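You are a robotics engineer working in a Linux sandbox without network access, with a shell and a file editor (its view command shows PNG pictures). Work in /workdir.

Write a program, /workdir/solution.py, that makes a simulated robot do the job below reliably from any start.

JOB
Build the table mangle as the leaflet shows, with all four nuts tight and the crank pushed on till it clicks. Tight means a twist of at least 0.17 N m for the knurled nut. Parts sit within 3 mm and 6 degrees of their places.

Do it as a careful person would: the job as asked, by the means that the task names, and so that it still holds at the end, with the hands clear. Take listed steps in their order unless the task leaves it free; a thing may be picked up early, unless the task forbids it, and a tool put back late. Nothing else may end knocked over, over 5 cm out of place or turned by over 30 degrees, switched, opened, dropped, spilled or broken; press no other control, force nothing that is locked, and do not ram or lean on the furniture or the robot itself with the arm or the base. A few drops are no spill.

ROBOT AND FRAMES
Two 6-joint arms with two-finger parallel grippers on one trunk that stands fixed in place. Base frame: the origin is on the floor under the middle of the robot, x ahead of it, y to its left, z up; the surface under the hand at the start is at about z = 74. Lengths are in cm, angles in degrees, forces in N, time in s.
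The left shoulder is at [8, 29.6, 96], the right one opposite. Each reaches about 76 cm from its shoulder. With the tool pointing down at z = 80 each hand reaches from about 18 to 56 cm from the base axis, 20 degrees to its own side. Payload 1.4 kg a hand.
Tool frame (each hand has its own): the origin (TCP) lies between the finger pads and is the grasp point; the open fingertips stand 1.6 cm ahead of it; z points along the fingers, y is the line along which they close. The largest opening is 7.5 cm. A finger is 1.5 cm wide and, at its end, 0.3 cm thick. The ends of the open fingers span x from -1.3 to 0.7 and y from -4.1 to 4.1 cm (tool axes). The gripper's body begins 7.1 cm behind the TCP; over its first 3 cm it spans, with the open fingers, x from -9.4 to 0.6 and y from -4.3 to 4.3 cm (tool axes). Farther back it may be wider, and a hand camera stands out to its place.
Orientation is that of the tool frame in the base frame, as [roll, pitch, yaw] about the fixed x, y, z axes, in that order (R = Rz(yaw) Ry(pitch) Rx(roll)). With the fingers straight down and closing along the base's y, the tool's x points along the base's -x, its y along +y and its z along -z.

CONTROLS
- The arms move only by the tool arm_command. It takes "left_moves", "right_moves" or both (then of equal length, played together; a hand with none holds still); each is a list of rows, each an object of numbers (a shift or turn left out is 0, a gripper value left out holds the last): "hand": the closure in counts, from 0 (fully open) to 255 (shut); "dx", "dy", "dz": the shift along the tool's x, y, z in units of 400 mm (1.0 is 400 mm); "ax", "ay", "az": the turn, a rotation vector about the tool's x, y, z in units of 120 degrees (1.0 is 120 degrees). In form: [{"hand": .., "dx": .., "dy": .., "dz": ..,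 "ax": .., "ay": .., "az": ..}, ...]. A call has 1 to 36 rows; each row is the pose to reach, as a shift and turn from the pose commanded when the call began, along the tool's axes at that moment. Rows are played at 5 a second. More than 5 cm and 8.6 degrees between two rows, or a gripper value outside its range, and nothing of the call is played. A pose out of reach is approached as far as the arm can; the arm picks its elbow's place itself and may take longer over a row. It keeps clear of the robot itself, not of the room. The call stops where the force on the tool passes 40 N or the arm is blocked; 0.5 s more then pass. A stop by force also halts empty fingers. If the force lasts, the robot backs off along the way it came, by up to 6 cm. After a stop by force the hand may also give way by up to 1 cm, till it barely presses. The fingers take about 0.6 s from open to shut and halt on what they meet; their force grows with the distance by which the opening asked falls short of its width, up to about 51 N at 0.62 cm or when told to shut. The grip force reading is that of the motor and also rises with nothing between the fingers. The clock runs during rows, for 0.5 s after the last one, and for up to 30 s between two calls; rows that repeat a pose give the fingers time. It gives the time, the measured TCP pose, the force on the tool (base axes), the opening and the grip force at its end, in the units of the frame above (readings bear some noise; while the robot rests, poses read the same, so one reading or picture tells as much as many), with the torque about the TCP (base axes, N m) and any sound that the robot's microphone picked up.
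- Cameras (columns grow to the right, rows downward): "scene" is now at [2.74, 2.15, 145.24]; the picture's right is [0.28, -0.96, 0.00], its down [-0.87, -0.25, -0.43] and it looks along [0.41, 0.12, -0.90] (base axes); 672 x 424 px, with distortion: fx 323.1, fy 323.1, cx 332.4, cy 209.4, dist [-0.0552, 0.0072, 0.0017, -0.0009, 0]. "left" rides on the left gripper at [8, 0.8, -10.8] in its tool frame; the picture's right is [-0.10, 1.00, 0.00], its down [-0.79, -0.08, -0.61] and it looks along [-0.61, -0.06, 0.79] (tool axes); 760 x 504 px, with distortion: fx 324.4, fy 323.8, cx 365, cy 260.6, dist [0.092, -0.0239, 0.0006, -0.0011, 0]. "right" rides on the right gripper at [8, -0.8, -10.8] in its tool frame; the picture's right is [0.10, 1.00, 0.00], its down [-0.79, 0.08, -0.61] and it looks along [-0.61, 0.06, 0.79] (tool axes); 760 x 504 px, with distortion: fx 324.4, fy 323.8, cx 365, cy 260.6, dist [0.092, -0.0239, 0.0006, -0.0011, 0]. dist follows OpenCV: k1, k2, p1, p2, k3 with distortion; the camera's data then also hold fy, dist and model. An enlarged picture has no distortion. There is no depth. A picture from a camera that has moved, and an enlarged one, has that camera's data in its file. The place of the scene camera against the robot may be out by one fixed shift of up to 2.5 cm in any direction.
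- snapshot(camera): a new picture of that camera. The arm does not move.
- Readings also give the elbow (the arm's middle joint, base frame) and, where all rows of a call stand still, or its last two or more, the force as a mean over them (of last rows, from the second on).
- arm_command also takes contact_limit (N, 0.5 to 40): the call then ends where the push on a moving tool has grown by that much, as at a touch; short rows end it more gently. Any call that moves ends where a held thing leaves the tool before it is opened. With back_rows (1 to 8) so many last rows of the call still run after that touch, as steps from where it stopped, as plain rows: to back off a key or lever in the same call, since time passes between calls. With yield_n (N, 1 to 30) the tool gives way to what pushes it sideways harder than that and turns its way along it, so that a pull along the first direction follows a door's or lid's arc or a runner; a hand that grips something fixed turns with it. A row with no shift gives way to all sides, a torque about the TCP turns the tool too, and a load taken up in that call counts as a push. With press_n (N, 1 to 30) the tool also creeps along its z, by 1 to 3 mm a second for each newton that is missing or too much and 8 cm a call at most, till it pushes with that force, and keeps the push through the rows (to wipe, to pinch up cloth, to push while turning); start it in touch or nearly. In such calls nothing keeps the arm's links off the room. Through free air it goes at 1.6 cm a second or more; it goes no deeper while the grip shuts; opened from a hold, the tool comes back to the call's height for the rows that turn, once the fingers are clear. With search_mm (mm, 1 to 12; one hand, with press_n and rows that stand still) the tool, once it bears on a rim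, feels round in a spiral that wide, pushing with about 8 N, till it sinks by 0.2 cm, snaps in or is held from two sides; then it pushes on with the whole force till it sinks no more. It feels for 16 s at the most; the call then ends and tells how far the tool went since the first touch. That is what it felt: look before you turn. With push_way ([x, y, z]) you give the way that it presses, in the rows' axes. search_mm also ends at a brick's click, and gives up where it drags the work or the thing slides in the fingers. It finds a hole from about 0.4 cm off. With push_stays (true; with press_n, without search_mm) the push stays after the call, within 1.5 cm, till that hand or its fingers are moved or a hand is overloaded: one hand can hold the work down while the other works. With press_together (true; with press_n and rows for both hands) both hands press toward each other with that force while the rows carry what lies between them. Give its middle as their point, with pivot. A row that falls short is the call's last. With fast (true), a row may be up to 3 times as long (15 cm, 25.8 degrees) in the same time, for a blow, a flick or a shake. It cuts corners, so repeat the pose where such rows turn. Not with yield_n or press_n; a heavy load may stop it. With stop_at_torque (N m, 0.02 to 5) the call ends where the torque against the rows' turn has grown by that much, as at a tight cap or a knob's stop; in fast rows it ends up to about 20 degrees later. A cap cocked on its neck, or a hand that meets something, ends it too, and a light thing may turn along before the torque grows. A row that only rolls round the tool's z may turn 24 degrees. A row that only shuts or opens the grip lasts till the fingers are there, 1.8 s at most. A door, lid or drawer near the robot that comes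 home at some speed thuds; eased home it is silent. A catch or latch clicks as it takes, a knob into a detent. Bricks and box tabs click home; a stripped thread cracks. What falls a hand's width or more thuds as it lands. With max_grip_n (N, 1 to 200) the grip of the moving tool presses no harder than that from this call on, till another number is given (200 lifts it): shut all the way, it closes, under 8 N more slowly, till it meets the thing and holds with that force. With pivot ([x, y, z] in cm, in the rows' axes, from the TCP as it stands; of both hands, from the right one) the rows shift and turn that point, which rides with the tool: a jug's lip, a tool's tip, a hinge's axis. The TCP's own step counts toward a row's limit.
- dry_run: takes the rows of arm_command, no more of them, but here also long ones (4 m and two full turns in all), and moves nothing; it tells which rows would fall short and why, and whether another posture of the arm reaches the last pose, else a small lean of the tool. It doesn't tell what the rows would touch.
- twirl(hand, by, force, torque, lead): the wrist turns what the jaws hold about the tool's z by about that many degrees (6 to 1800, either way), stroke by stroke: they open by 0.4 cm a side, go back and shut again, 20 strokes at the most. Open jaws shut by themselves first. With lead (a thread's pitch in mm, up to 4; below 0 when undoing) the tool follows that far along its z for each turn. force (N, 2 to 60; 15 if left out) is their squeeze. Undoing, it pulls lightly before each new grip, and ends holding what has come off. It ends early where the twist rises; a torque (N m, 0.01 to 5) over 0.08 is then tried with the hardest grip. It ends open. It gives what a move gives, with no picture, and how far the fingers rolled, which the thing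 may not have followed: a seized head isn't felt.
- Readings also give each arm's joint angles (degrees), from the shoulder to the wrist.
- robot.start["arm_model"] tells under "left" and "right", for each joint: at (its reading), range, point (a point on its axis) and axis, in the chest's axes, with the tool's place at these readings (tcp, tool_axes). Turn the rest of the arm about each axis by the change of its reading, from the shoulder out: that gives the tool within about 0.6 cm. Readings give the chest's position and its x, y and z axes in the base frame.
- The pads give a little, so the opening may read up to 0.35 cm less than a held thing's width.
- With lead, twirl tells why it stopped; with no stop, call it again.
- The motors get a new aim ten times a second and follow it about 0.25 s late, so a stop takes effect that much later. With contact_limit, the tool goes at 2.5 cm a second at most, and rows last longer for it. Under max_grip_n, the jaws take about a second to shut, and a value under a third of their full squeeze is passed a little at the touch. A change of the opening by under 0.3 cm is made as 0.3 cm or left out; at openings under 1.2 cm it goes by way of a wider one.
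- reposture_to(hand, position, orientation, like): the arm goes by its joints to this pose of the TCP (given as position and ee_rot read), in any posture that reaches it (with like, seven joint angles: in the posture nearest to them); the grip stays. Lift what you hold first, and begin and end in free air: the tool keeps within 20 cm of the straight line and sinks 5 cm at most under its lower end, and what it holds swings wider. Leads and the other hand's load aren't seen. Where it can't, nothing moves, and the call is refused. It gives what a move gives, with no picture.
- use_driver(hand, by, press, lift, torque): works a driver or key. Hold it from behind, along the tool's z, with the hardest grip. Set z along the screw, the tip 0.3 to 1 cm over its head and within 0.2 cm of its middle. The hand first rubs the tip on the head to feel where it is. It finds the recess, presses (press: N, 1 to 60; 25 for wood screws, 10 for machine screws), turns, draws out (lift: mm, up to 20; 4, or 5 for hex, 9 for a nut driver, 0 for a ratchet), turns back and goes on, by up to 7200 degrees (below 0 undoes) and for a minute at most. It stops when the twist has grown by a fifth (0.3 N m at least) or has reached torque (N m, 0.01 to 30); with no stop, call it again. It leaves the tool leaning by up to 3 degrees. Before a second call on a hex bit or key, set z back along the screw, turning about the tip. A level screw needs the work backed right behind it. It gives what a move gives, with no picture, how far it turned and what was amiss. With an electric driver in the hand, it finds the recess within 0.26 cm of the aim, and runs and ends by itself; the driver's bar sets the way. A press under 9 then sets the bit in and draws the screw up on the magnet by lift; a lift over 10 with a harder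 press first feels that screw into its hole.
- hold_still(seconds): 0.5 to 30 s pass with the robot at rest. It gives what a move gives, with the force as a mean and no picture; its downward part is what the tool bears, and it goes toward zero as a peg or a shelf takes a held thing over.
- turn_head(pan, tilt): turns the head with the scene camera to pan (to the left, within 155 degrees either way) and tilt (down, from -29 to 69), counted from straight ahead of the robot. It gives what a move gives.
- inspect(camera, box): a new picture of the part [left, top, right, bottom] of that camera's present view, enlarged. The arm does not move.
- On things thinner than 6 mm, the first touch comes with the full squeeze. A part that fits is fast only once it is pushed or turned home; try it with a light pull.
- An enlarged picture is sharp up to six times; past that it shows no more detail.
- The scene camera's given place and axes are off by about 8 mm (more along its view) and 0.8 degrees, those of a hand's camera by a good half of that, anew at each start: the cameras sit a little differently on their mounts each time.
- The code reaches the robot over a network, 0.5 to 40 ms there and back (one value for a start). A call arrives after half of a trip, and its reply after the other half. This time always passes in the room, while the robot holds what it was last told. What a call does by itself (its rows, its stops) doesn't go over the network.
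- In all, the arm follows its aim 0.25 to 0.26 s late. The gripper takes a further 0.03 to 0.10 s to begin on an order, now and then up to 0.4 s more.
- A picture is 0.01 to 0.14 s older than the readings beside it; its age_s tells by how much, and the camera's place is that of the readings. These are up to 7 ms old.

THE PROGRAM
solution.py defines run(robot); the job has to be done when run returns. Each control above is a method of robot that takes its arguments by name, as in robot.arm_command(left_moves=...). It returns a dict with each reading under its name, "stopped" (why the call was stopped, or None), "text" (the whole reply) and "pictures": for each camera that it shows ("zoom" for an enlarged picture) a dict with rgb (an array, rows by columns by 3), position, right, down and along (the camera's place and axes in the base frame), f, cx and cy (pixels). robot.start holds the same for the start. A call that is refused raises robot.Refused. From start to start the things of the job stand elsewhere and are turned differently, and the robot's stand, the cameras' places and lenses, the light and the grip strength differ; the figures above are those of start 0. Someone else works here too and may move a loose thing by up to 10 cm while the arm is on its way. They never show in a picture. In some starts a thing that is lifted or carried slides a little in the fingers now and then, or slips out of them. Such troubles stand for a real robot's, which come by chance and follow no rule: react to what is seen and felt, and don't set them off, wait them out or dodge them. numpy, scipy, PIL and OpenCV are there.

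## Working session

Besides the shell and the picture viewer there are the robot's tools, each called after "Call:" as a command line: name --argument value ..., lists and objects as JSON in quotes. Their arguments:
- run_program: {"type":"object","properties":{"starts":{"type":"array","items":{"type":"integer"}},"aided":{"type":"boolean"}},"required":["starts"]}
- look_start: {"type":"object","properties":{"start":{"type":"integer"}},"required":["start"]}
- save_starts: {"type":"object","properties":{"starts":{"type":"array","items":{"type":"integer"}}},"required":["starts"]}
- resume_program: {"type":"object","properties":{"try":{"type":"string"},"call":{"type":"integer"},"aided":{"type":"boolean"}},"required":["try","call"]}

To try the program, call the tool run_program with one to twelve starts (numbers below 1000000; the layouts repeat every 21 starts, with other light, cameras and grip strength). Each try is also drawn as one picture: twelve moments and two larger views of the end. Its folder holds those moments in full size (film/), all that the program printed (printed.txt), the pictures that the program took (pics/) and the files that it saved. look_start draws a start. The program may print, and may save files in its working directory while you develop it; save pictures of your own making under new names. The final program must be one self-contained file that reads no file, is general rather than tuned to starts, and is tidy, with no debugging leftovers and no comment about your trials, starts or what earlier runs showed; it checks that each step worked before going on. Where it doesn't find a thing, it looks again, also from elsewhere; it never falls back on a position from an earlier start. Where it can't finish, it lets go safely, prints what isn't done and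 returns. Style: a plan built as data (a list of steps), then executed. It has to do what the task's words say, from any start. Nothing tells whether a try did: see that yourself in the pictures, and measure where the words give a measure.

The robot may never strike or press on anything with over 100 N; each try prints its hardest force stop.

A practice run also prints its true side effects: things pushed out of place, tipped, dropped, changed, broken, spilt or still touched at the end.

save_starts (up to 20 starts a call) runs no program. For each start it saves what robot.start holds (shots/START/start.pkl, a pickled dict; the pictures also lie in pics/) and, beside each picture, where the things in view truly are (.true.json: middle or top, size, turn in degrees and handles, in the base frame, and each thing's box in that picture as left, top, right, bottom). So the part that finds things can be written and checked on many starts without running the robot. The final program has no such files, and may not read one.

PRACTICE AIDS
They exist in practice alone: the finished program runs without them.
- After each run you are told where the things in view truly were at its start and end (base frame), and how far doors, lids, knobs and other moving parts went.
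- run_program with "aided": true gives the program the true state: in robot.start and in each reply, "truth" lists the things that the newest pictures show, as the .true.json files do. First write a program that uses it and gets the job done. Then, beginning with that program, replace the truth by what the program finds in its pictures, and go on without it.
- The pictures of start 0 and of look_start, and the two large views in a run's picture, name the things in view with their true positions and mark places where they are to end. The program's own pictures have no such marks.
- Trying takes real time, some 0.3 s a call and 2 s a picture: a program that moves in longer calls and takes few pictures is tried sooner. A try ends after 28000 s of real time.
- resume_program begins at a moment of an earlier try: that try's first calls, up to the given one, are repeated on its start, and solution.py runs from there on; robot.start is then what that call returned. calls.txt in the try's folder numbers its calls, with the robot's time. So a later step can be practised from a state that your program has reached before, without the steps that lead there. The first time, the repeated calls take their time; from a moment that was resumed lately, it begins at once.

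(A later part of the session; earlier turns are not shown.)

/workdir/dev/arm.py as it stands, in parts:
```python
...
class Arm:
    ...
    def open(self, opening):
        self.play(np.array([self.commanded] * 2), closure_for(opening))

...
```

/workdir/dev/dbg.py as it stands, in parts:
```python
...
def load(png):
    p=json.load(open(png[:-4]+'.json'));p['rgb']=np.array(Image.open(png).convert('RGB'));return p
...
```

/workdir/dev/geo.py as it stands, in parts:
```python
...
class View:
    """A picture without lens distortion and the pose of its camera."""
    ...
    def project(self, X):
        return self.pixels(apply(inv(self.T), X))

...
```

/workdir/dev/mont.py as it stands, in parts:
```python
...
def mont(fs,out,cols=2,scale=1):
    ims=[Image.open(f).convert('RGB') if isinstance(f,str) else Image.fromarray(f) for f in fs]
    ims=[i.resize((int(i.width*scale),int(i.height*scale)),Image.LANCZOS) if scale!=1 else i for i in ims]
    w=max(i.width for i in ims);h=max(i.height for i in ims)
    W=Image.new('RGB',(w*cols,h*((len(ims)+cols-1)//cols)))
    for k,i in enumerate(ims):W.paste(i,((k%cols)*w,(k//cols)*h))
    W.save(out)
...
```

```bash
cd /workdir/dev; cat arm.py; cat devtools.py; cat build.py
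```

```text
from space import *
from functools import lru_cache
from scipy.optimize import least_squares

# ---------------------------------------------------------------- driving an arm

JOINT_PACE = np.array([1.5, 1.5, 1.5, 2.5, 3., 5.])
JOINT_SPREAD = np.array([12., 18, 20, 25, 20, 30])
# Spreads of the arm's errors: joint offsets, sag of four joints, shift and turn of the tool, shift of the base.
ERROR_SPREAD = np.r_[[1.5] * 6, [1.] * 4, [0.25] * 3, [1.5] * 3, [0.15] * 3]


class Trouble(Exception):
    """Something did not work out; the step may be tried again."""


def reading_pose(reply, side):
    R = Rotation.from_euler('xyz', reply[side + '_ee_rot'], degrees=True).as_matrix()
    return pose(R, reply[side + '_position'])


@lru_cache(None)
def _hand(tenths):
    solids = fingers(tenths / 10)
    whole = Shape(solids, spacing=0.12)
    sharp = (whole.points[:, 2] > -5) & (whole.points[:, [0, 2]].max(1) > -3)
    rest = [s for s in solids if s.tag != 'finger'] + [box(-10, -7.3, -1.5, 1.5, -11.5, -8.6),
                                                       box(-2, 7, -0.9, 0.9, -12.6, -11.2),
                                                       box(6.8, 9.2, -1.8, 1.8, -12, -9.6)]
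    return (Shape(solids, layout=tuple(a[sharp] for a in whole.layout)),
            skin([s for s in solids if s.tag == 'finger'], 0.6), skin(rest, 1.4))


def hand(opening):
    """The hand's shape, and points on its fingers and on the rest of it."""
    return _hand(int(round(opening * 10)))


class Arm:
    """One arm with its camera. Poses are true ones: the readings corrected by the arm's fitted errors."""

    def __init__(self, robot, side):
        self.robot, self.side, self.reply = robot, side, robot.start
        self.commanded = self.measured
        self.camera = robot.start['pictures'][side]
        self.given_mount = self.mount = inv(self.measured) @ View(self.camera).T
        self.errors = np.zeros(len(ERROR_SPREAD))
        self.held = self.in_hand = self.other = None
        self.rng = np.random.default_rng(0)

    def __getitem__(self, name):
        return self.reply[f'{self.side}_{name}']

    @property
    def measured(self):
        return reading_pose(self.reply, self.side)

    @property
    def q(self):
        return solve_joints(self.side, self.measured)[0]

    @property
    def T(self):
        return self.pose(self.q)

    @property
    def opening(self):
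        return min(FULL_OPENING, max(0., self['width']))

    def slack(self, q, errors):
        """How far the joints truly stand from their readings."""
        fore, wrist = np.radians(q[..., 1] + q[..., 2]), np.radians(q[..., 1:4].sum(-1))
        hand_out, swing = np.sin(wrist) * np.sin(np.radians(q[..., 4])), np.cos(wrist) * np.cos(np.radians(q[..., 4]))
        none = 0 * fore
        loads = np.stack([none, np.sin(np.radians(q[..., 1])), np.sin(fore), hand_out, swing, none], -1)
        return errors[:6] + loads * np.r_[0, errors[6:10], 0]

    def pose(self, q, errors=None):
        e = self.errors if errors is None else errors
        return shift(*e[16:]) @ chain(self.side, q + self.slack(q, e))[0] @ twist(np.r_[e[10:13], np.radians(e[13:16])])

    def joints(self, T):
        """The readings that put the tool at these poses, and the room left to the limits."""
        e = self.errors
        true, room = solve_joints(self.side, shift(*-e[16:]) @ T @ inv(twist(np.r_[e[10:13], np.radians(e[13:16])])))
        q = true - self.slack(true - self.slack(true, e), e)
        bend = np.radians(q[..., 2]) - math.atan2(6, 24.5)
        stretch = np.where(true[..., 2] > 13.8, np.degrees(bend) / 2.5, room)
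        return q, np.minimum(np.minimum(q - RANGES[:, 0], RANGES[:, 1] - q).min(-1), stretch)

    def free(self, q, relief, opening, margin=0., load=None):
        """Whether the arm, with a load given by points in the tool's frame, is clear at these joint angles."""
        T, balls = self.pose(q), chain(self.side, q)[1]
        _, finger_points, body_points = hand(opening)
        ok = (relief.clear(apply(T, finger_points), 0.1 + margin) & relief.clear(balls, 4.5 + min(margin, 1.)) &
              relief.clear(apply(T, body_points), 0.8 + margin, 0.3 + margin) &
              (np.minimum(q - RANGES[:, 0], RANGES[:, 1] - q).min(-1) > 1.5))
        if load is not None:
            ok &= relief.clear(apply(T, load), max(0.2, margin), margin)
        mine, others = np.concatenate([balls, apply(T, HAND_BALLS)], -2), self.other.balls()
        return ok & (np.linalg.norm(mine[..., None, :] - others, axis=-1).min((-1, -2)) > 11)

    def balls(self):
        T, balls = chain(self.side, self.q)
        return np.vstack([balls, apply(T, HAND_BALLS)])

    def take_reply(self, reply):
        self.reply = self.other.reply = reply
        return reply

    def play(self, commands, closure=None, **options):
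        """Plays commanded poses as rows. Returns why the arm stopped, or None."""
        while len(commands):
            steps = untwist(inv(self.commanded) @ commands[:36])
            steps = np.c_[steps[:, :3] / 40, np.degrees(steps[:, 3:]) / 120]
            n = int(np.argmax(np.r_[np.maximum(np.abs(steps[:, :3]).max(1), np.linalg.norm(steps[:, 3:], axis=1)), 2] > 1))
            rows = [dict(zip(('dx', 'dy', 'dz', 'ax', 'ay', 'az'), map(float, step))) for step in steps[:n]]
            if closure is not None:
                rows[0]['hand'] = closure
            stopped = self.take_reply(self.robot.arm_command(**{self.side + '_moves': rows}, **options))['stopped']
            self.commanded, commands = (self.measured, []) if stopped else (commands[n - 1], commands[n:])
            if stopped:
                return stopped
        return None

    def settle(self):
        """After a move through free air, a command that the arm did not follow has been cut short by the robot."""
        distance, angle = gap(self.commanded, self.measured)
        if distance > 0.5 or angle > 2:
            self.commanded = self.measured

    def glide(self, goals, step=1.5, **options):
        """Straight lines through some poses. Returns why the arm stopped, or None."""
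        stops = [self.pose(solve_joints(self.side, self.commanded)[0])] + list(np.reshape(goals, (-1, 4, 4)))
        q, room = self.joints(np.concatenate([between(a, b, step, 3 * step if step < 2 else 6) for a, b in zip(stops, stops[1:])]))
        if room.min() < 0:
            raise Trouble('a straight move leaves the reach of the arm')
        return self.play(chain(self.side, q)[0], **options)

    def move(self, goals, step=1.5, **options):
        stopped = self.glide(goals, step, **options)
        if stopped:
            raise Trouble(f'the {self.side} arm was stopped: {stopped}')

    def travel(self, T, relief, opening=None):
        """Goes to a pose round everything on the table."""
        goal, room = self.joints(T)
        start = solve_joints(self.side, self.commanded)[0]
        load = None if self.held is None else apply(self.in_hand, self.held.kind.skin)
        width = self.opening if opening is None else max(opening, self.opening)
        ends = np.array([start, goal])
        for margin in (2., 1.2, 0.6, 0.3, 0.):
            if room > 0 and self.free(ends, relief, width, margin, load)[int(not margin):].all():
                route = find_route(start, goal, lambda q: self.free(q, relief, width, margin, load),
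                                   JOINT_PACE, JOINT_SPREAD, self.rng, 150)
                if route:
                    break
        else:
            raise Trouble(f'no free way for the {self.side} arm')
        step, commands = 3.5 if self.held is None else 2.2, []
        for a, b in zip(route, route[1:]):
            fine = chain(self.side, line_of(a, b, 1.))[0]
            steps = np.array([gap(p, q) for p, q in zip(fine, fine[1:])]) / (step, 7.)
            n = max(1, math.ceil(steps.max() * len(steps)))
            commands += list(chain(self.side, np.linspace(a, b, n + 1)[list(range(1, n + 1)) + [n]])[0])
        stopped = self.play(np.array(commands), None if opening is None else closure_for(opening))
        if stopped:
            raise Trouble(f'the {self.side} arm was stopped: {stopped}')
        self.settle()

    def open(self, opening):
        self.play(np.array([self.commanded] * 2), closure_for(opening))

    def close(self, force):
        self.play(np.array([self.commanded] * 4), 255, max_grip_n=force)

    def look(self, points=None, spare=1., area=None):
        """An enlarged picture that shows some points, or an area of the camera's picture."""
        if area is None:
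            area = picture_box(self.camera, apply(inv(self.T @ self.mount), points), spare)
        picture = self.robot.inspect(camera=self.side, box=area)['pictures']['zoom']
        view = View(picture)
        view.q = solve_joints(self.side, view.T @ inv(self.given_mount))[0]
        view.tool = self.pose(view.q)
        view.T, view.cover = view.tool @ self.mount, [(hand(self.opening)[0], view.tool, 0.12)]
        return view

    def find_mount(self):
        """Fits the camera's place on the hand to the outlines of the fingers."""
        sights = []
        for opening in (2.5, FULL_OPENING):
            self.open(opening)
            view = self.look(area=[130, 150, 600, 462])
            view.T = self.given_mount
            sights.append((view, hand(self.opening)[0]))
        hold = stiffness((0.25, 0.25, 0.5), 0.3, self.given_mount)
        view, shape = sights[-1]
        starts = [shift(*self.given_mount[:3, :3] @ (a, b, 0)) for a in (-0.4, 0, 0.4) for b in (-0.4, 0, 0.4)]
        fits = [fit_pose([view], shape, T, (0.6, 0.4, 0.2), (np.eye(4), hold))[0] for T in starts]
        T = max(fits, key=lambda T: edge_score([view], shape, T, 0.04)[0])
        for reach in (0.2, 0.1, 0.06):
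            traces = [Trace(view, shape, T, reach, most=900) for view, shape in sights]
            for _ in range(4):
                information, pull = hold.copy(), hold @ untwist(inv(T))
                for t in traces:
                    H, g = t.equations(inv(t.view.T) @ T, max(1., 0.3 * reach * t.scale), t.contour)
                    information, pull = information + H, pull + g
                T = T @ twist(np.linalg.solve(information, pull))
        self.mount = inv(T) @ self.given_mount


HAND_BALLS = np.array([[0., 0, -1], [-6, 0, -6], [-1, 0, -6], [6.5, 0, -11]])


def closure_for(opening):
    return int(round(255 * (1 - min(opening, FULL_OPENING) / FULL_OPENING)))


def picture_box(camera, Y, spare):
    """The part of a camera's picture that shows points given in its frame, with some centimetres to spare."""
    Y = Y[Y[:, 2] > 1] if (Y[:, 2] > 1).any() else np.array([[0., 0, 1]])
    size = np.array(camera['rgb'].shape[1::-1], float)
    xy = (Y[:, :2] / Y[:, 2:]).clip(-1.3, 1.3)
    r2 = (xy ** 2).sum(1, keepdims=True)
    uv = xy * (1 + r2 * (camera['dist'][0] + r2 * camera['dist'][1])) * camera['f'] + (camera['cx'], camera['cy'])
    border = spare * camera['f'] / Y[:, 2:]
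    lo, hi = (uv - border).min(0).clip(0, size), (uv + border).max(0).clip(0, size)
    half = size / 2 * np.clip(((hi - lo) / size).max(), 1 / 6, 1)
    middle = ((lo + hi) / 2).clip(half, size - half)
    return [int(v) for v in np.round(np.r_[middle - half, middle + half])]


def fit_errors(arms, sightings, places):
    """Fits the arms' errors and the frame's places on the table (x, y, yaw) to sightings of the frame.

    A sighting is (arm, joint angles, pose of the tool in the frame, its information, index of the place)."""
    n = len(ERROR_SPREAD)
    groups = []
    for k, arm in enumerate(arms):
        own = [s for s in sightings if s[0] is arm]
        if own:
            noise = np.linalg.inv(stiffness(0.08, 0.2))
            roots = [np.linalg.cholesky(np.linalg.inv(np.linalg.inv(s[3]) + noise)).T for s in own]
            groups.append((k, arm, np.array([s[1] for s in own]), np.array([s[2] for s in own]), np.array(roots),
                           [s[4] for s in own]))

    def misfits(x):
        frames = np.array([shift(a, b, TABLE) @ turn_z(c) for a, b, c in x[2 * n:].reshape(-1, 3)])
        out = [x[:2 * n] / np.tile(ERROR_SPREAD, 2), (x[2 * n:] - np.ravel(places)) / 5]
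        for k, arm, q, seen, roots, index in groups:
            e = (roots @ untwist(inv(frames[index] @ seen) @ arm.pose(q, x[k * n:k * n + n]))[..., None])[..., 0]
            out.append((e / (1 + (e ** 2).mean(1, keepdims=True) / 4) ** 0.35).ravel())
        return np.concatenate(out)

    x = least_squares(misfits, np.r_[arms[0].errors, arms[1].errors, np.ravel(places)], x_scale='jac', max_nfev=40).x
    arms[0].errors, arms[1].errors = x[:n], x[n:2 * n]
    return x[2 * n:].reshape(-1, 3)
from shop import *
import pickle,time,os,traceback,io,json
np.set_printoptions(precision=2,suppress=True,linewidth=200)
UNITS=np.array([1,1,1,57.3,57.3,57.3])
DEV=dict(log=None,n=0,calls=0,t0=time.time(),robot=None)
def overlay(view,items):
    img=view.rgb.copy()
    for sh,T in items:
        t=Trace(view,sh,T,.1,(),700)
        for u,c in zip(t.uv,t.contour): cv2.circle(img,tuple(int(a) for a in np.round(u*16)),10,(0,255,0) if c else (0,255,255),-1,cv2.LINE_AA,4)
    return img
def trace(*a,view=None,items=()):
    if DEV['log'] is None: DEV['log']=open('log.txt','w');os.makedirs('dbg',exist_ok=True)
    def f(x):
        if isinstance(x,(float,np.floating)): return '%.2f'%x
        if isinstance(x,tuple): return '('+' '.join(map(f,x))+')'
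        if isinstance(x,np.ndarray) and x.ndim==1: return '['+' '.join('%.2f'%v for v in x)+']'
        return str(x)
    s='c%d %s'%(DEV['calls'],' '.join(map(f,a)))
    if view is not None:
        DEV['n']+=1;s+=' #%d'%DEV['n'];cv2.imwrite('dbg/%03d.jpg'%DEV['n'],overlay(view,items)[...,::-1],[1,85])
        pickle.dump(dict(call=getattr(view,'call',None),T=view.T,f=view.f,c=view.c,tool=getattr(view,'tool',None),width=getattr(view,'width',None),items=[T for _,T in items],text=s),open('dbg/%03d.pkl'%DEV['n'],'wb'))
    print(s,file=DEV['log'],flush=True)
class Counted:
    def __init__(s,r): s._r=r;s.start=r.start;s.Refused=r.Refused;s.truth={}
    def __getattr__(s,name):
        f=getattr(s._r,name)
        def g(**k):
            r=f(**k);DEV['calls']+=1;s.last=r
            if r.get('truth'): s.truth=r['truth']
            if r.get('stopped') or name in('twirl',) or any(w in r.get('text','') for w in('sound','click','thud','crack','heard')): trace('REPLY',name,{a:b for a,b in k.items() if 'moves' not in a},' | '.join(l for l in r['text'].split('\n') if not l.startswith(('left_','right_','chest','head','truth')))[:600])
            return r
        return g
_look=Arm.look
def _look2(self,*a,**k):
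    v=_look(self,*a,**k);v.call=DEV['calls'];v.width=self.opening;return v
Arm.look=_look2
NAMES={'mangle frame':FRAME,'coil spring':SPRING,'wide peg board':PEG_BOARD,**{k.name:k for k in PARTS}}
def from_truth(t):
    k=NAMES[t['name']];c=np.array(t['centre'])
    R=turn_z(t['yaw']-90) if 'roller' in k.name else turn_z(t['yaw'])
    return Thing(k,shift(*c)@R@shift(*-k.shape.centre))
class _P(pickle.Pickler):
    def persistent_id(s,o):
        if isinstance(o,Kind): return ('kind',o.name)
        if isinstance(o,Counted): return ('robot',0)
        if isinstance(o,Shape):
            for k in PARTS+[PEG_BOARD,CRADLE]:
                if k.shape is o: return ('shape',k.name)
        if isinstance(o,type) and o.__module__==Shop.__module__: return ('class',o.__name__)
        if isinstance(o,dict) and 'pictures' in o and 'text' in o: return ('reply',0)
def save_state(shop,tag):
    with open('state_%s.pkl'%tag,'wb') as f:
        _P(f).dump((DEV['calls'],shop))
    trace('STATE',tag,'t=%.0f'%shop.left.reply['t'],'real=%.0f'%(time.time()-DEV['t0']))
def load_state(path,robot):
    class U(pickle.Unpickler):
        def persistent_load(s,p):
            K={k.name:k for k in PARTS+[PEG_BOARD,CRADLE]}
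            return {'kind':lambda:K[p[1]],'shape':lambda:K[p[1]].shape,'robot':lambda:robot,'class':lambda:globals()[p[1]],'reply':lambda:robot.start}[p[0]]()
    DEV['calls'],shop=U(open(path,'rb')).load();return shop
def pick_grip(shop,arm,thing,poses=None,mask=None):
    k=thing.kind;C=shop.grip_costs(arm,k,[thing.T,raised(thing.T,6)]+list(poses or []))+k.costs;R=shop.relief(thing);R2=shop.relief()
    if mask is not None: C=np.where(mask,C,np.inf)
    for i in np.argsort(C,axis=None):
        s,g=np.unravel_index(i,C.shape)
        if not np.isfinite(C[s,g]): break
        G=k.turns[s]@k.grips[g];A=shop.approach(thing.T@G)
        if shop.clear_grip(arm,A,R2 if k is FRAME else R,min(7.5,k.widths[g]+k.spare)) and shop.clear_grip(arm,A[-1:],R2,7.5,.3): return G,k.widths[g],C[s,g]
REC=[]
_play=Arm.play
def _play2(self,commands,*a,**k):
    r=_play(self,commands,*a,**k)
    REC.append((DEV['calls'],self.side,np.array(commands[-1]),self.measured,np.array(self['wrist_force']),np.array(self['torque']),self['width'],r))
    return r
Arm.play=_play2
def guarded(f):
    def run(robot):
        robot=Counted(robot)
        try: f(robot)
        except Exception: trace(traceback.format_exc())
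        pickle.dump(REC,open('rec.pkl','wb'));trace('END real=%.0f'%(time.time()-DEV['t0']))
    return run
import re,sys
MODS='geo kin parts space arm see shop job'.split()
def build(tail=None,final=False):
    imports=[];body=[]
    import os
    for m in [m for m in MODS if os.path.exists(f'/workdir/dev/{m}.py')]+([] if final else ['devtools'])+([tail] if tail else []):
        for l in open(f'/workdir/dev/{m}.py').read().rstrip().split('\n')+['','']:
            if re.match(r'from (%s|devtools) import \*'%'|'.join(MODS),l): continue
            if re.match(r'(import|from) \w',l):
                if l not in imports: imports.append(l)
                continue
            if final and l.rstrip().endswith('#DEV'): continue
            body.append(l)
    imports.sort(key=lambda l:(l.split()[1].split('.')[0] in('cv2','numpy','scipy'),l.startswith('from'),l))
    doc=open('/workdir/dev/doc.txt').read() if final else ''
    s=doc+'\n'.join(imports)+'\n\n'+'\n'.join(body).rstrip()+'\n'
    s=re.sub(r'\n{4,}','\n\n\n',s)
    compile(s,'solution.py','exec');open('/workdir/solution.py','w').write(s);print(len(s.split('\n')),'lines')
if __name__=='__main__': build(None if sys.argv[1]=='final' else sys.argv[1],sys.argv[1]=='final')
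```

```bash
cd /workdir/dev; cat shop.py; cat e2.py; cat dbg.py mont.py
```

```text
from arm import *

# ---------------------------------------------------------------- looking and handling

def level(T):
    """x, y and yaw of a pose."""
    return np.array([T[0, 3], T[1, 3], heading(T[:, 0])])


def on_table(place):
    return shift(place[0], place[1], TABLE) @ turn_z(place[2])


def raised(T, height):
    return shift(z=height) @ T


def best_fit(views, shape, starts, hold, tolerance, cover=(), keep=6, fine=0.06):
    """Fits a shape from the most promising starting poses. Returns the score, the pose and its information."""
    if len(starts) > keep:
        starts = sorted(starts, key=lambda T: -edge_score(views, shape, T, tolerance, cover, 120)[0])[:keep]
    reaches = np.geomspace(3 * tolerance, 2.5 * fine, 4)
    fits = [fit_pose(views, shape, T, reaches, (T, hold), cover, 300)[0] for T in starts]
    k = int(np.argmax([edge_score(views, shape, T, fine, cover)[0] for T in fits])) if len(fits) > 1 else 0
    T, information = fit_pose(views, shape, fits[k], (2.5 * fine, 1.7 * fine), (starts[k], hold), cover, 900)
    return edge_score(views, shape, T, fine, cover)[0], T, information


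class Shop:
    """The robot and what it knows about the table."""

    def __init__(self, robot):
        self.robot = robot
        self.left, self.right = self.arms = Arm(robot, 'left'), Arm(robot, 'right')
        self.left.other, self.right.other = self.right, self.left
        self.things, self.frame, self.sightings, self.frame_places = [], None, [], []
        self.rng = np.random.default_rng(1)

    def of_kind(self, kind):
        return [t for t in self.things if t.kind is kind]

    def relief(self, *without):
        out = list(without) + [arm.held for arm in self.arms]
        return Relief([(ROBOT_BODY, np.eye(4))] + [(t.shape, t.T) for t in self.things if t not in out])

    def cover(self, thing):
        """The things that may hide parts of a thing."""
        return [(t.shape, t.T, 0.05) for t in self.things
                if t is not thing and np.linalg.norm(t.centre - thing.centre) < t.shape.radius + thing.shape.radius + 12]

    def set_frame(self, T):
        self.frame.T = T
        for thing in self.things:
            if thing.place is not None:
                thing.T = T @ thing.place

    def park(self, arm):
        s = SIDES[arm.side]
        arm.travel(tool(100 * s, 8, 0, foot(arm.side) + apply(turn_z(100 * s), (21, 0, 5))), self.relief())

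    def viewpoints(self, arm, points, near, far, n=3000):
        """Reachable tool poses from which the camera sees most of some points, with their joint angles."""
        u, middle = self.rng.uniform, points.mean(0)
        outward = heading(middle - foot(arm.side))
        R = (spin(2, np.radians(outward + u(-115, 115, n))) @ spin(1, np.radians(u(-42, 20, n))) @
             spin(0, np.radians(u(-25, 25, n))) @ TOOL_DOWN[:3, :3])
        aim = apply(arm.mount, unit(np.c_[u(-0.3, 0.3, n), u(-0.5, -0.1, n), np.ones(n)]) * u(near, far, (n, 1)))
        T = np.tile(np.eye(4), (n, 1, 1))
        T[:, :3, :3], T[:, :3, 3] = R, middle - (R @ aim[..., None])[..., 0]
        q, room = arm.joints(T)
        T, q = T[room > 5], q[room > 5]
        camera = View(arm.camera, arm.mount)
        hidden = camera.mask(hand(arm.opening)[0], np.eye(4))
        uv = camera.pixels(apply(inv(T @ arm.mount), points))
        ij = np.clip(uv, 0, camera.size - 1).astype(int)
        seen = (camera.inside(uv, 15) & (hidden[ij[..., 1], ij[..., 0]] == 0)).mean(1)
        ok = seen > 0.8 * seen.max(initial=0)
        ok[ok] = arm.free(q[ok], self.relief(), FULL_OPENING, 3.)
        return T[ok], q[ok]

    def sight_frame(self, arm, spread):
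        """Finds the frame in a picture although the camera may point some degrees wrong, and notes the sighting."""
        frame = self.frame
        view = arm.look(apply(frame.T, frame.shape.corners), 1 + spread / 2)
        eye = shift(*view.T[:3, 3])
        grid = np.arange(-spread, spread + 0.1, 1.5)
        starts = [eye @ pose(rot(view.T[:3, :3] @ np.radians([a, b, 0]))) @ inv(eye) @ frame.T for a in grid for b in grid]
        score, T, information = best_fit([view], frame.shape, starts, stiffness(1.5, 3), 0.45, self.cover(frame))
        trace('sight', arm.side, score, gap(T, frame.T), view=view, items=[(frame.shape, T)])  #DEV
        if score > 0.35:
            A = adjoint(inv(T) @ view.tool)
            self.sightings.append((arm, view.q, inv(T) @ view.tool, A.T @ information @ A, len(self.frame_places) - 1))
            self.frame_places = list(fit_errors(self.arms, self.sightings, self.frame_places))
            self.set_frame(on_table(self.frame_places[-1]))
        return score > 0.35

    def calibrate(self, arm, count, far):
        """Looks at the frame from poses spread over the arm's reach."""
        T, q = self.viewpoints(arm, apply(self.frame.T, self.frame.kind.skin[::25]), 22, far)
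        known = [s[1] for s in self.sightings if s[0] is arm]
        chosen = []
        while len(chosen) < count + 4 and len(T):
            apart = np.linalg.norm((q[:, None] - np.array(known + [arm.q] + list(q[chosen]))) * (2, 1, 1, 1, 1.5, 0.7), axis=2)
            chosen.append(int(np.argmax(apart.min(1))))
        done = 0
        while chosen and done < count:
            k = min(chosen[:count - done], key=lambda k: np.abs(q[k] - arm.q).max())
            chosen.remove(k)
            arm.travel(T[k], self.relief())
            done += self.sight_frame(arm, 7.5 if len(known) + done < 2 else 3)
        if done < count / 2:
            raise Trouble(f'the {arm.side} camera does not find the frame')

    def check_frame(self, views, spread=0.4):
        """Brings the frame's pose up to date from some views."""
        frame = self.frame
        hold = stiffness((spread, spread, 0.25), (0.4, 0.4, 3 * spread))
        starts = [frame.T @ shift(a, b) for a in np.arange(-1, 2) * spread for b in np.arange(-1, 2) * spread]
        score, T, _ = best_fit(views, frame.shape, starts, hold, max(0.15, spread / 2), self.cover(frame), 3, 0.04)
        trace('frame', score, untwist(inv(frame.T) @ T) * UNITS, view=views[0], items=[(frame.shape, T)])  #DEV
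        if score > 0.25:
            self.set_frame(T)
        return score

    def check_loose(self, thing, views, spread):
        """Brings the pose of a thing that lies on the table up to date."""
        steps = np.arange(-2, 3) * spread / 2
        starts = [shift(a, b) @ thing.T for a in steps for b in steps]
        upright = pose(thing.T[:3, :3].T, thing.shape.centre)
        hold = stiffness((spread, spread, 0.2), (1.5, 1.5, 10), upright)
        score, T, _ = best_fit(views, thing.shape, starts, hold, max(0.1, spread / 3), self.cover(thing), 4, 0.04)
        trace('loose', thing.kind.name, score, T[:3, 3] - thing.T[:3, 3], gap(T, thing.T)[1], view=views[0], items=[(thing.shape, T)])  #DEV
        thing.T = T
        return score

    def grip_costs(self, arm, kind, poses):
        """Cost of every turn and grip of a kind for passing through some poses of the part; infinite out of reach."""
        T = np.asarray(poses)[:, None, None] @ (kind.turns[:, None] @ kind.grips)
        room = arm.joints(T)[1].min(0)
        lean, roll = np.degrees(np.arccos(np.clip(-T[0, ..., 2, 2], -1, 1))), np.abs(T[0, ..., 2, 1])
        cost = (lean / 25) ** 2 + 6 * roll + 0.25 * np.maximum(0, 12 - room)
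        return np.where((room > 2.5) & (lean < 100), cost, np.inf)

    def clear_grip(self, arm, tools, relief, opening, margin=0.):
        return arm.free(arm.joints(np.asarray(tools))[0], relief, opening, margin).all()

    @staticmethod
    def approach(T, heights=(0, 1.5, 3.5, 6)):
        """Tool poses above a grip, in the plane of the pads."""
        up = unit((0, 0, 1) - T[2, 1] * T[:3, 1])
        return np.array([shift(*up * h) @ T for h in heights])

    def take(self, arm, thing, grip, width):
        """Grips a thing after looking at it again, and lifts it a little."""
        kind = thing.kind
        opening = min(FULL_OPENING, width + kind.spare)
        arm.travel(self.approach(thing.T @ grip)[-1], self.relief(), FULL_OPENING)
        for spread, height in ((0.8, 3.), (0.2, 0.)):
            view = arm.look(apply(thing.T, thing.shape.corners), 0.6 + spread)
            before = thing.T
            self.check_loose(thing, [view], spread)
            arm.move(self.approach(thing.T @ grip, [height]), 1., closure=closure_for(opening))
        arm.close(kind.force)
        trace('gripped', kind.name, arm['width'], arm['finger_force'], untwist(inv(thing.T @ grip) @ arm.T) * UNITS)  #DEV
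        if abs(arm['width'] + 0.15 - width) > 0.45:
            raise Trouble(f'the fingers did not close on the {kind.name}')
        arm.held, arm.in_hand = thing, inv(grip) @ shift(*inv(grip)[:3, :3].T @ ((inv(arm.T) @ thing.T)[:3, 3] - inv(grip)[:3, 3]) * (1, 0, 1))
        arm.move(raised(arm.T, 3), 1.)
from devtools import *
@guarded
def run(robot):
    shop=Shop(robot);L,R=shop.arms
    blind=Relief([(ROBOT_BODY,np.eye(4)),(Shape([box(16,100,-70,110,74,96.5)]),np.eye(4))])
    for arm in shop.arms:
        s=SIDES[arm.side];arm.travel(tool(115*s,8,0,foot(arm.side)+apply(turn_z(115*s),(21,0,5))),blind)
    pan=robot.start['head pan, tilt'][0] if 'head pan, tilt' in robot.start else None
    trace(list(robot.start.keys()))
    along=robot.start['pictures']['scene']['along']
    robot.turn_head(pan=float(heading(along)),tilt=58.)
    r=robot.snapshot(camera='scene');truth=list(r.get('truth',[]));out=[r['pictures']['scene']]
    for y in (0,136,273):
        for x in (0,216,432):
            r=robot.inspect(camera='scene',box=[x,y,x+240,y+151]);out.append(r['pictures']['zoom']);truth+=r.get('truth',[])
    truth=list({(t['name'],tuple(t['centre'])):t for t in truth}.values())
    for p in out: p.pop('rgb')
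    pickle.dump((truth,L.reply['left_position'],L.q,R.q),open('truth.pkl','wb'))
from geo import *
import json,pickle,glob,os
from PIL import Image
from mont import mont
np.set_printoptions(precision=3,suppress=True,linewidth=170)
def load(png):
    p=json.load(open(png[:-4]+'.json'));p['rgb']=np.array(Image.open(png).convert('RGB'));return p
def draw(v,items,scale=1,img=None,col=(0,255,0),cover=()):
    img=cv2.resize(v.rgb,None,fx=scale,fy=scale,interpolation=cv2.INTER_CUBIC) if img is None else img
    for sh,T in items:
        t=Trace(v,sh,T,0.1,cover,5000)
        for u,c in zip(t.uv,t.contour):
            cv2.circle(img,tuple(np.round(((u+.5)*scale-.5)*16).astype(int)),12,col if c else (0,255,255),-1,cv2.LINE_AA,4)
    return img
def pnp(v,X,uv,T0):
    from scipy.optimize import least_squares
    f=lambda d:(v.project(apply(T0@twist(d),X))-np.array(uv,float)).ravel()
    r=least_squares(lambda d:np.r_[f(d),d*[1,1,1,10,10,10]*0.3],np.zeros(6));return T0@twist(r.x)
def fit_dims(make,P,free,views,Ts,reaches=(.3,.2,.1,.06),cover=None,spacing=.2,pw=3.,verbose=True,posew=None):
    """make(P)->(solids,wires); views[i] sees shape at Ts[i] (all poses free)"""
    P=dict(P);P0=dict(P);Ts=list(Ts);n=len(free);T0=list(Ts)
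    for reach in reaches:
        sh=Shape(*make(P),spacing=spacing)
        D=[]
        for k in free:
            Q=dict(P);Q[k]+=0.01;D.append((Shape(*make(Q),layout=sh.layout).points-sh.points)/0.01)
        D=np.array(D).reshape(n,len(sh.points),3)
        tr=[Trace(v,sh,T,reach,cover[i] if cover else (),1500) for i,(v,T) in enumerate(zip(views,Ts))]
        d=np.zeros(n)
        for width in (.6,.45,.35,.25,.2,.2):
            N=n+6*len(views);H=np.eye(N)*1.;g=np.zeros(N)
            H[:n,:n]=np.eye(n)*pw*10;g[:n]=pw*10*np.array([P0[k]-P[k] for k in free])-pw*10*d
            for i,t in enumerate(tr):
                sl=slice(n+6*i,n+6*i+6)
                if posew is not None: H[sl,sl]+=np.diag(posew);g[sl]+=posew*untwist(inv(Ts[i])@T0[i])
                if t.n<5: continue
                M=inv(t.view.T)@Ts[i];pts=t.points+np.tensordot(d,D[:,t.index],1)
                o,Y=t.offsets(M,pts);s=max(1,width*reach*t.scale);r,w=t.match(o,s);w=w/s**2*(.3+.7*t.contour)
                Jp=t.jacobian(M,Y);Jd=np.einsum('kij,ij->ik',D[:,t.index],Jp[:,:3])
                J=np.c_[Jd,Jp];ix=np.r_[np.arange(n),n+6*i+np.arange(6)]
                H[np.ix_(ix,ix)]+=J.T@(J*w[:,None]);g[ix]+=J.T@(w*r)
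            x=np.linalg.solve(H,g);d+=x[:n]
            Ts=[T@twist(x[n+6*i:n+6*i+6]) for i,T in enumerate(Ts)]
        for k,e in zip(free,d):P[k]+=e
    sd=np.sqrt(np.diag(np.linalg.inv(H)))[:n]
    if verbose: print(' '.join(f'{k}={P[k]:.3f}({s:.3f})' for k,s in zip(free,sd)))
    return P,Ts
def fit_dims2(make,P,free,obs,Ts,reaches,posew,spacing=.15,pw=30.,contour_only=False,centre=None):
    """obs: (view, variant, group, filter); Ts[group]"""
    P=dict(P);P0=dict(P);Ts=list(Ts);n=len(free);T0=list(centre or Ts)
    for reach in reaches:
        SH={}
        for var in set(o[1] for o in obs):
            sh=Shape(*make(P,var),spacing=spacing);D=[]
            for k in free:
                Q=dict(P);Q[k]+=0.01;D.append((Shape(*make(Q,var),layout=sh.layout).points-sh.points)/0.01)
            SH[var]=sh,np.array(D).reshape(n,len(sh.points),3)
        tr=[Trace(v,SH[var][0],Ts[g],reach,(),1500) for v,var,g,_ in obs]
        d=np.zeros(n)
        for width in (.6,.45,.35,.25,.2,.2):
            N=n+6*len(Ts);H=np.eye(N)*.01;g=np.zeros(N)
            H[:n,:n]=np.eye(n)*pw;g[:n]=pw*np.array([P0[k]-P[k] for k in free])-pw*d
            for i in range(len(Ts)):
                sl=slice(n+6*i,n+6*i+6);H[sl,sl]+=posew[i];g[sl]+=posew[i]@untwist(inv(Ts[i])@T0[i])
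            for t,(v,var,i,flt) in zip(tr,obs):
                if t.n<5: continue
                D=SH[var][1]
                M=inv(t.view.T)@Ts[i];pts=t.points+np.tensordot(d,D[:,t.index],1)
                o,Y=t.offsets(M,pts);s=max(1,width*reach*t.scale);r,w=t.match(o,s);w=w/s**2*(t.contour if contour_only else .3+.7*t.contour)*flt(t.points)
                Jp=t.jacobian(M,Y);Jd=np.einsum('kij,ij->ik',D[:,t.index],Jp[:,:3])
                J=np.c_[Jd,Jp];ix=np.r_[np.arange(n),n+6*i+np.arange(6)]
                H[np.ix_(ix,ix)]+=J.T@(J*w[:,None]);g[ix]+=J.T@(w*r)
            x=np.linalg.solve(H,g);d+=x[:n]
            Ts=[T@twist(x[n+6*i:n+6*i+6]) for i,T in enumerate(Ts)]
        for k,e in zip(free,d):P[k]+=e
    sd=np.sqrt(np.diag(np.linalg.inv(H)))[:n]
    print(' '.join(f'{k}={P[k]:.3f}({s:.3f})' for k,s in zip(free,sd)))
    return P,Ts
def adjoint(T):
    R,p=T[:3,:3],T[:3,3];K=np.array([[0,-p[2],p[1]],[p[2],0,-p[0]],[-p[1],p[0],0]])
    return np.block([[R,K@R],[np.zeros((3,3)),R]])
import sys
from PIL import Image
def mont(fs,out,cols=2,scale=1):
    ims=[Image.open(f).convert('RGB') if isinstance(f,str) else Image.fromarray(f) for f in fs]
    ims=[i.resize((int(i.width*scale),int(i.height*scale)),Image.LANCZOS) if scale!=1 else i for i in ims]
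    w=max(i.width for i in ims);h=max(i.height for i in ims)
    W=Image.new('RGB',(w*cols,h*((len(ims)+cols-1)//cols)))
    for k,i in enumerate(ims):W.paste(i,((k%cols)*w,(k//cols)*h))
    W.save(out)
if __name__=='__main__': mont(sys.argv[3:],'/workdir/pics/m.png',int(sys.argv[1]),float(sys.argv[2]))
```

```bash
cd /workdir; ls pics | head -50; ls runs/013_start21 runs/013_start21/pics; python3 -c "
import pickle
t=pickle.load(open('runs/013_start21/truth.pkl','rb'))
for x in t[0]: print(x)
print(t[1:])
"; cat runs/013_start21/log.txt
```

```text
m.png
scenes0.png
scenes12.png
scenes18.png
scenes6.png
runs/013_start21:
calls.txt
dbg
film
film.png
log.txt
pics
printed.txt
rec.pkl
solution.py
truth.pkl

runs/013_start21/pics:
000_left.json
000_left.png
000_right.json
000_right.png
000_scene.json
000_scene.png
005_scene.json
005_scene.png
006_zoom.json
006_zoom.png
007_zoom.json
007_zoom.png
008_zoom.json
008_zoom.png
009_zoom.json
009_zoom.png
010_zoom.json
010_zoom.png
011_zoom.json
011_zoom.png
012_zoom.json
012_zoom.png
013_zoom.json
013_zoom.png
014_zoom.json
014_zoom.png
{'name': 'mangle frame', 'centre': [53.8, 19.4, 84.7], 'size': [30.0, 18.8, 21.4], 'yaw': 178.0, 'tilt': 0, 'foot_top_z': [74.0, 95.4]}
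{'name': 'drip pan', 'centre': [40.2, 64.6, 75.0], 'size': [20.0, 5.5, 2.0], 'yaw': 13.0, 'tilt': 0, 'foot_top_z': [74.0, 76.0]}
{'name': 'drive roller', 'centre': [45.3, 40.9, 77.4], 'size': [5.0, 5.0, 31.6], 'yaw': 93.0, 'tilt': 90, 'foot_top_z': [74.8, 80.0]}
{'name': 'top roller', 'centre': [43.4, 49.5, 77.4], 'size': [5.0, 5.0, 28.8], 'yaw': -87.0, 'tilt': 90, 'foot_top_z': [74.8, 80.0]}
{'name': 'wooden bearing', 'centre': [59.6, -6.9, 75.1], 'size': [3.0, 2.8, 2.2], 'yaw': 80.0, 'tilt': 0, 'foot_top_z': [74.0, 76.2]}
{'name': 'brass bearing', 'centre': [46.0, -14.9, 76.1], 'size': [3.0, 2.8, 4.2], 'yaw': -130.0, 'tilt': 0, 'foot_top_z': [74.0, 78.2]}
{'name': 'coil spring', 'centre': [47.6, 5.2, 75.3], 'size': [1.8, 1.8, 2.6], 'yaw': -57.0, 'tilt': 0, 'foot_top_z': [74.0, 76.6]}
{'name': 'feed board', 'centre': [39.5, -12.0, 74.6], 'size': [27.6, 4.8, 1.2], 'yaw': -90.0, 'tilt': 0, 'foot_top_z': [74.0, 75.2]}
{'name': 'wooden bearing', 'centre': [33.0, 30.3, 75.1], 'size': [3.0, 2.8, 2.2], 'yaw': -175.0, 'tilt': 0, 'foot_top_z': [74.0, 76.2]}
{'name': 'brass bearing', 'centre': [45.7, -7.4, 76.1], 'size': [3.0, 2.8, 4.2], 'yaw': -3.0, 'tilt': 0, 'foot_top_z': [74.0, 78.2]}
{'name': 'coil spring', 'centre': [24.3, -24.9, 76.2], 'size': [1.8, 1.8, 2.6], 'yaw': -39.0, 'tilt': 0, 'foot_top_z': [74.9, 77.5]}
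{'name': 'feed board', 'centre': [53.5, -12.0, 74.6], 'size': [27.6, 4.8, 1.2], 'yaw': -90.0, 'tilt': 0, 'foot_top_z': [74.0, 75.2]}
{'name': 'top rail', 'centre': [24.8, 21.6, 75.9], 'size': [27.6, 8.2, 3.8], 'yaw': 92.0, 'tilt': 0, 'foot_top_z': [74.0, 77.8]}
{'name': 'knurled nut', 'centre': [41.0, 6.1, 74.8], 'size': [2.4, 2.4, 1.6], 'yaw': 132.0, 'tilt': 0, 'foot_top_z': [74.0, 75.6]}
{'name': 'knurled nut', 'centre': [34.9, -10.6, 75.1], 'size': [2.4, 2.4, 1.6], 'yaw': 97.0, 'tilt': 90, 'foot_top_z': [73.7, 76.6]}
{'name': 'knurled nut', 'centre': [42.9, -24.3, 75.0], 'size': [2.4, 2.4, 1.6], 'yaw': 77.0, 'tilt': 28, 'foot_top_z': [73.6, 76.5]}
([-3.04, 49.06, 100.98], array([-1.15287310e+02, -1.06521758e+01,  1.06566815e+02,  7.60852195e+01,
        9.00878487e+01, -8.64603543e-02]), array([-1.14937233e+02, -1.08825741e+01,  1.06637231e+02,  7.62452165e+01,
        9.01948181e+01, -3.68708341e-02]))
c2 ['stopped', 'text', 't', 'left_position', 'left_ee_rot', 'left_wrist_force', 'left_torque', 'left_width', 'left_finger_force', 'left_joint angles', 'left_elbow', 'right_position', 'right_ee_rot', 'right_wrist_force', 'right_torque', 'right_width', 'right_finger_force', 'right_joint angles', 'right_elbow', 'chest position', 'chest axes', 'head pan, tilt', 'truth', 'pictures', 'arm_model']
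c13 END real=10
```

View /workdir/start0/pics/000_scene.png

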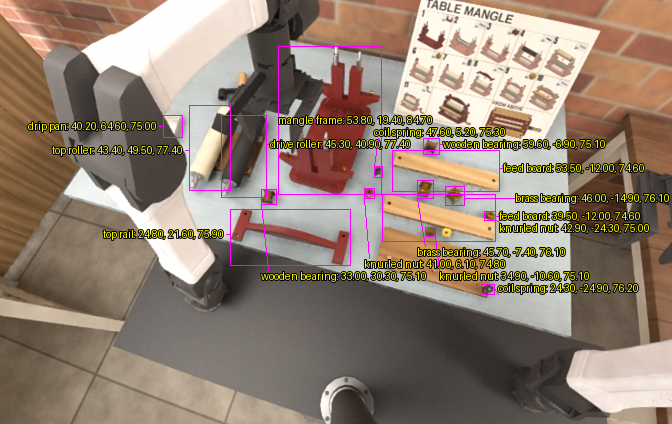

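```bash
cd /workdir; cat runs/013_start21/pics/005_scene.json; echo; cat runs/013_start21/pics/006_zoom.json; echo; cat runs/013_start21/pics/010_zoom.json; echo; python3 -c "
from PIL import Image
print(Image.open('runs/013_start21/pics/006_zoom.png').size)"; head -c 1500 runs/013_start21/calls.txt
```

```text
{"position": [3.46, 3.45, 146.18], "right": [0.3929, -0.9196, 0.0], "down": [-0.7798, -0.3332, -0.53], "along": [0.4874, 0.2083, -0.848], "f": 322.5, "cx": 332.4, "cy": 209.4, "fy": 322.5, "dist": [-0.0552, 0.0072, 0.0017, -0.0009, 0], "model": "radial", "age_s": 0.037}
{"position": [3.46, 3.45, 146.18], "right": [0.3929, -0.9196, 0.0], "down": [-0.7798, -0.3332, -0.53], "along": [0.4874, 0.2083, -0.848], "f": 808.8, "cx": 902.1, "cy": 569.9, "age_s": 0.024}
{"position": [3.46, 3.45, 146.18], "right": [0.3929, -0.9196, 0.0], "down": [-0.7797, -0.3332, -0.5301], "along": [0.4874, 0.2083, -0.8479], "f": 891.8, "cx": 325.3, "cy": 205.7, "age_s": 0.014}
(672, 422)
1 4.3 s arm_command
2 8.4 s arm_command
3 9.5 s turn_head
4 9.5 s snapshot
5 9.6 s inspect
6 9.6 s inspect
7 9.6 s inspect
8 9.6 s inspect
9 9.6 s inspect
10 9.7 s inspect
11 9.7 s inspect
12 9.7 s inspect
13 9.7 s inspect
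```

```bash
cd /workdir/dev; cat > s1.py <<'EOF'
from dbg import *
def stitch(pictures,f=880.):
    views=[View(p) for p in pictures]
    lo=np.min([-v.c*f/v.f for v in views],0);hi=np.max([(v.size-1-v.c)*f/v.f for v in views],0)
    size=tuple(int(a) for a in hi-lo)
    total,weight=np.zeros(size[::-1]+(3,),np.float32),np.zeros(size[::-1],np.float32)
    for v in views:
        M=np.c_[np.eye(2)*f/v.f,-lo-v.c*f/v.f]
        w=np.minimum(*[np.minimum(a,n-1-a) for a,n in zip(np.ogrid[:v.size[1],:v.size[0]],v.size[::-1])]).astype(np.float32).clip(0,12)**2
        w=cv2.warpAffine(w,M,size);total+=cv2.warpAffine(v.rgb,M,size,flags=cv2.INTER_CUBIC,borderMode=cv2.BORDER_REPLICATE)*w[...,None];weight+=w
    out=View(dict(pictures[0],rgb=(total/np.maximum(weight,1e-3)[...,None]).round().astype(np.uint8),f=f,cx=-lo[0],cy=-lo[1]))
    out.valid=(weight>.5).astype(np.uint8)
    return out
def survey(d):
    return stitch([load(p) for p in sorted(glob.glob(d+'/pics/*_zoom.png'))[:9]])
if __name__=='__main__':
    import sys
    v=survey(glob.glob('../runs/01[3-9]_start'+sys.argv[1])[0]);print(v.size)
    Image.fromarray(v.rgb).save('../pics/m.png')
EOF
rm ../pics/m.png; python3 s1.py 21
```

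```text
[1991 1255]
```

View /workdir/pics/m.png

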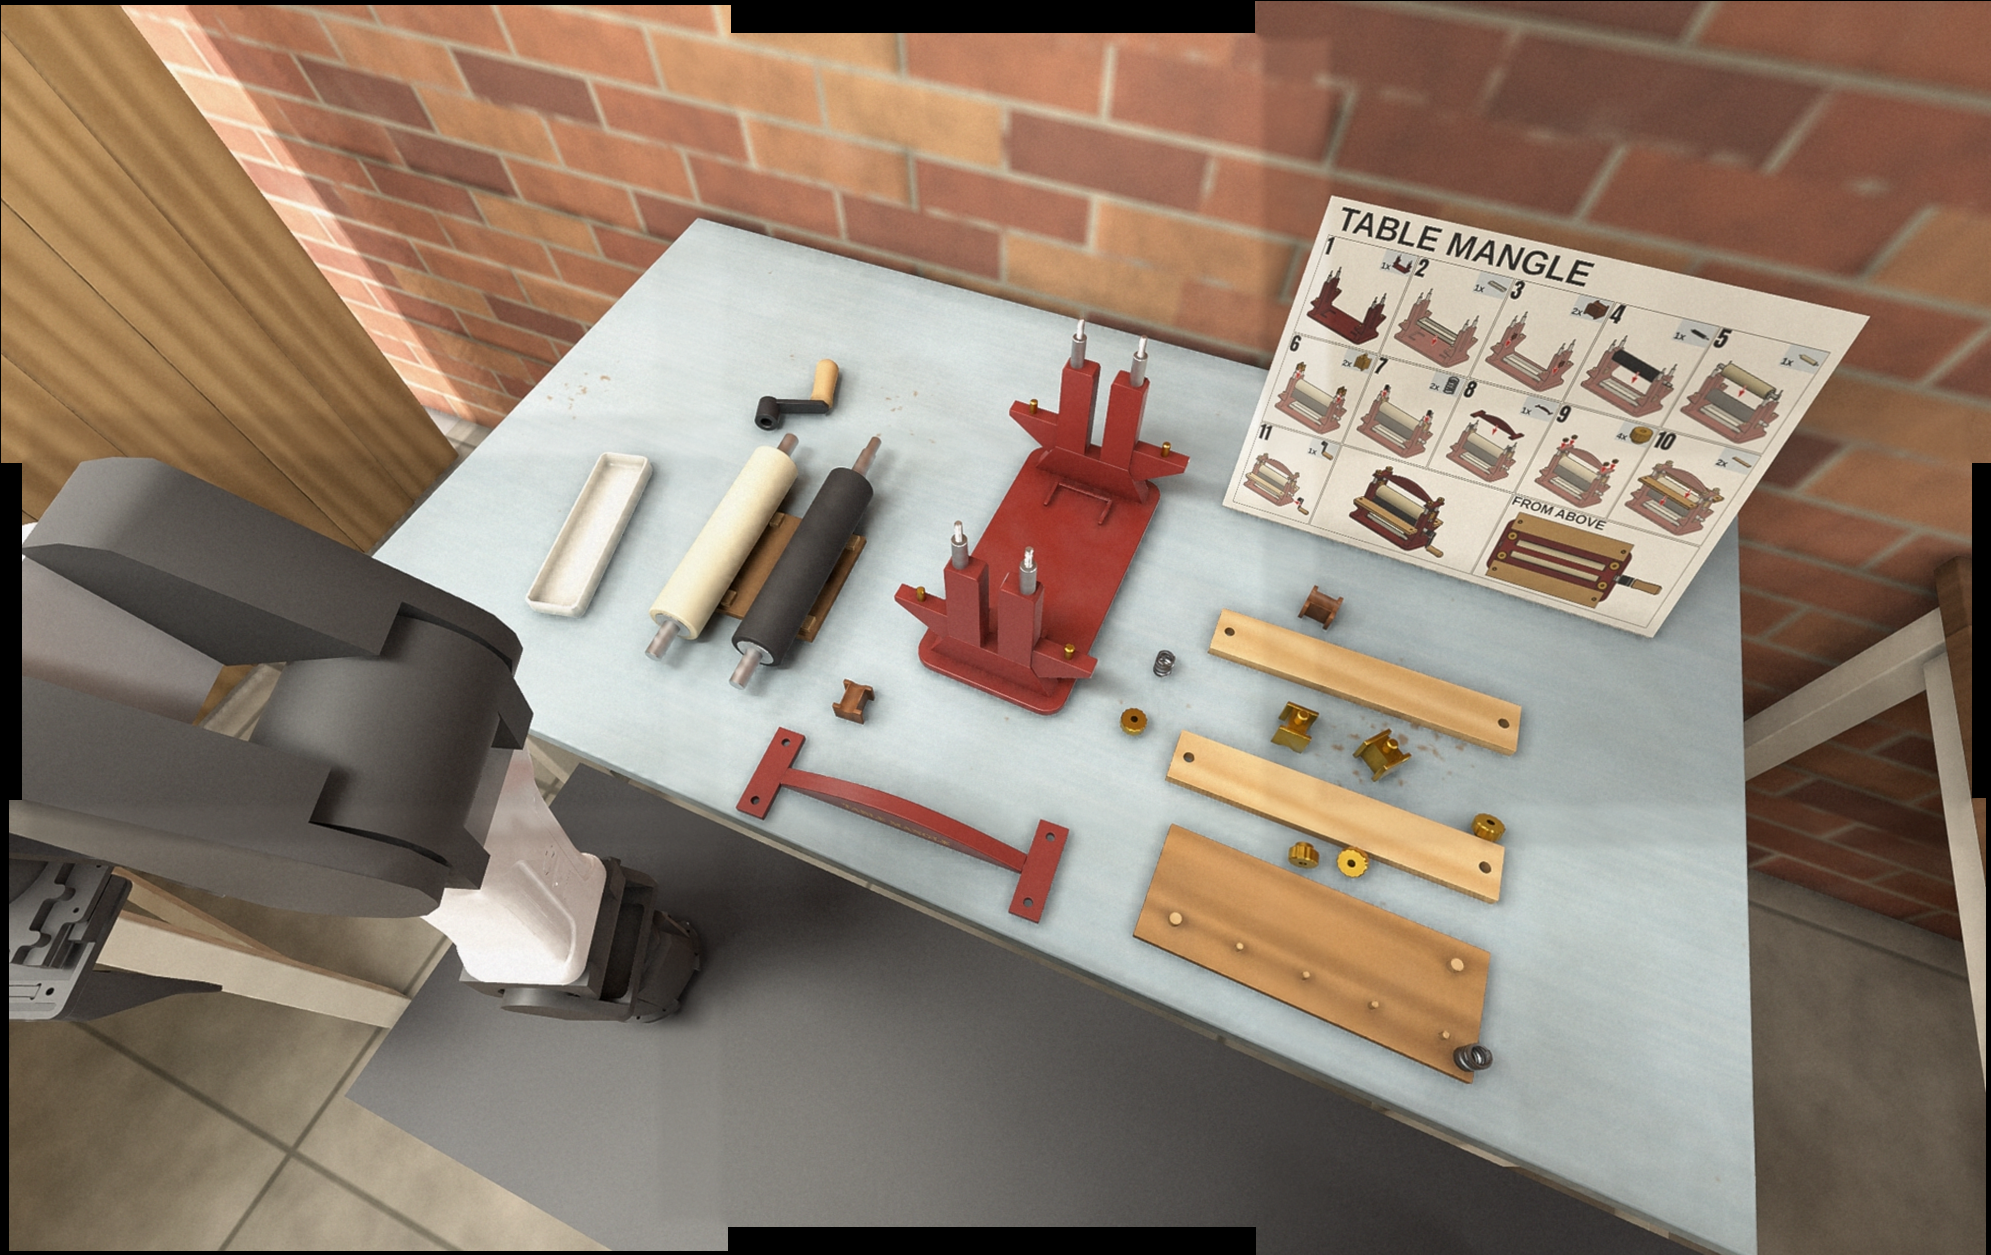

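```bash
cd /workdir/dev; python3 - <<'EOF'
import pickle,glob,json
from collections import defaultdict
N=defaultdict(list)
for d in sorted(glob.glob('../runs/013_*')):
    for t in pickle.load(open(d+'/truth.pkl','rb'))[0]: N[t['name']].append((d[-2:],t))
for f in glob.glob('../shots/*/pics/*.true.json'):
    j=json.load(open(f))
    for t in (j if isinstance(j,list) else j.get('things',[])): N[t['name']].append((f.split('/')[2],t))
for k,v in N.items(): print(k,len(v))
for k in N:
    if 'crank' in k or 'peg' in k or 'cradle' in k or 'lea' in k:
        for s,t in N[k][:12]: print(s,{a:b for a,b in t.items() if a!='box'})
EOF
cat > s2.py <<'EOF'
from s1 import *
ims=[]
for s in range(21,31):
    v=survey('../runs/013_start%d'%s)
    T=pickle.load(open('../runs/013_start%d/truth.pkl'%s,'rb'))[0]
    c=np.mean([t['centre'] for t in T if 'roller' in t['name']],0)
    u=v.project(c+[8,4,0]).astype(int)
    im=np.zeros((380,400,3),np.uint8);a=v.rgb[max(0,u[1]-170):u[1]+210,max(0,u[0]-200):u[0]+200];im[:a.shape[0],:a.shape[1]]=a;ims.append(im)
mont(ims,'../pics/m.png',5)
EOF
rm ../pics/m.png; python3 s2.py
```

```text
mangle frame 70
drip pan 58
drive roller 70
top roller 70
wooden bearing 140
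brass bearing 140
coil spring 140
feed board 140
top rail 70
knurled nut 222
```

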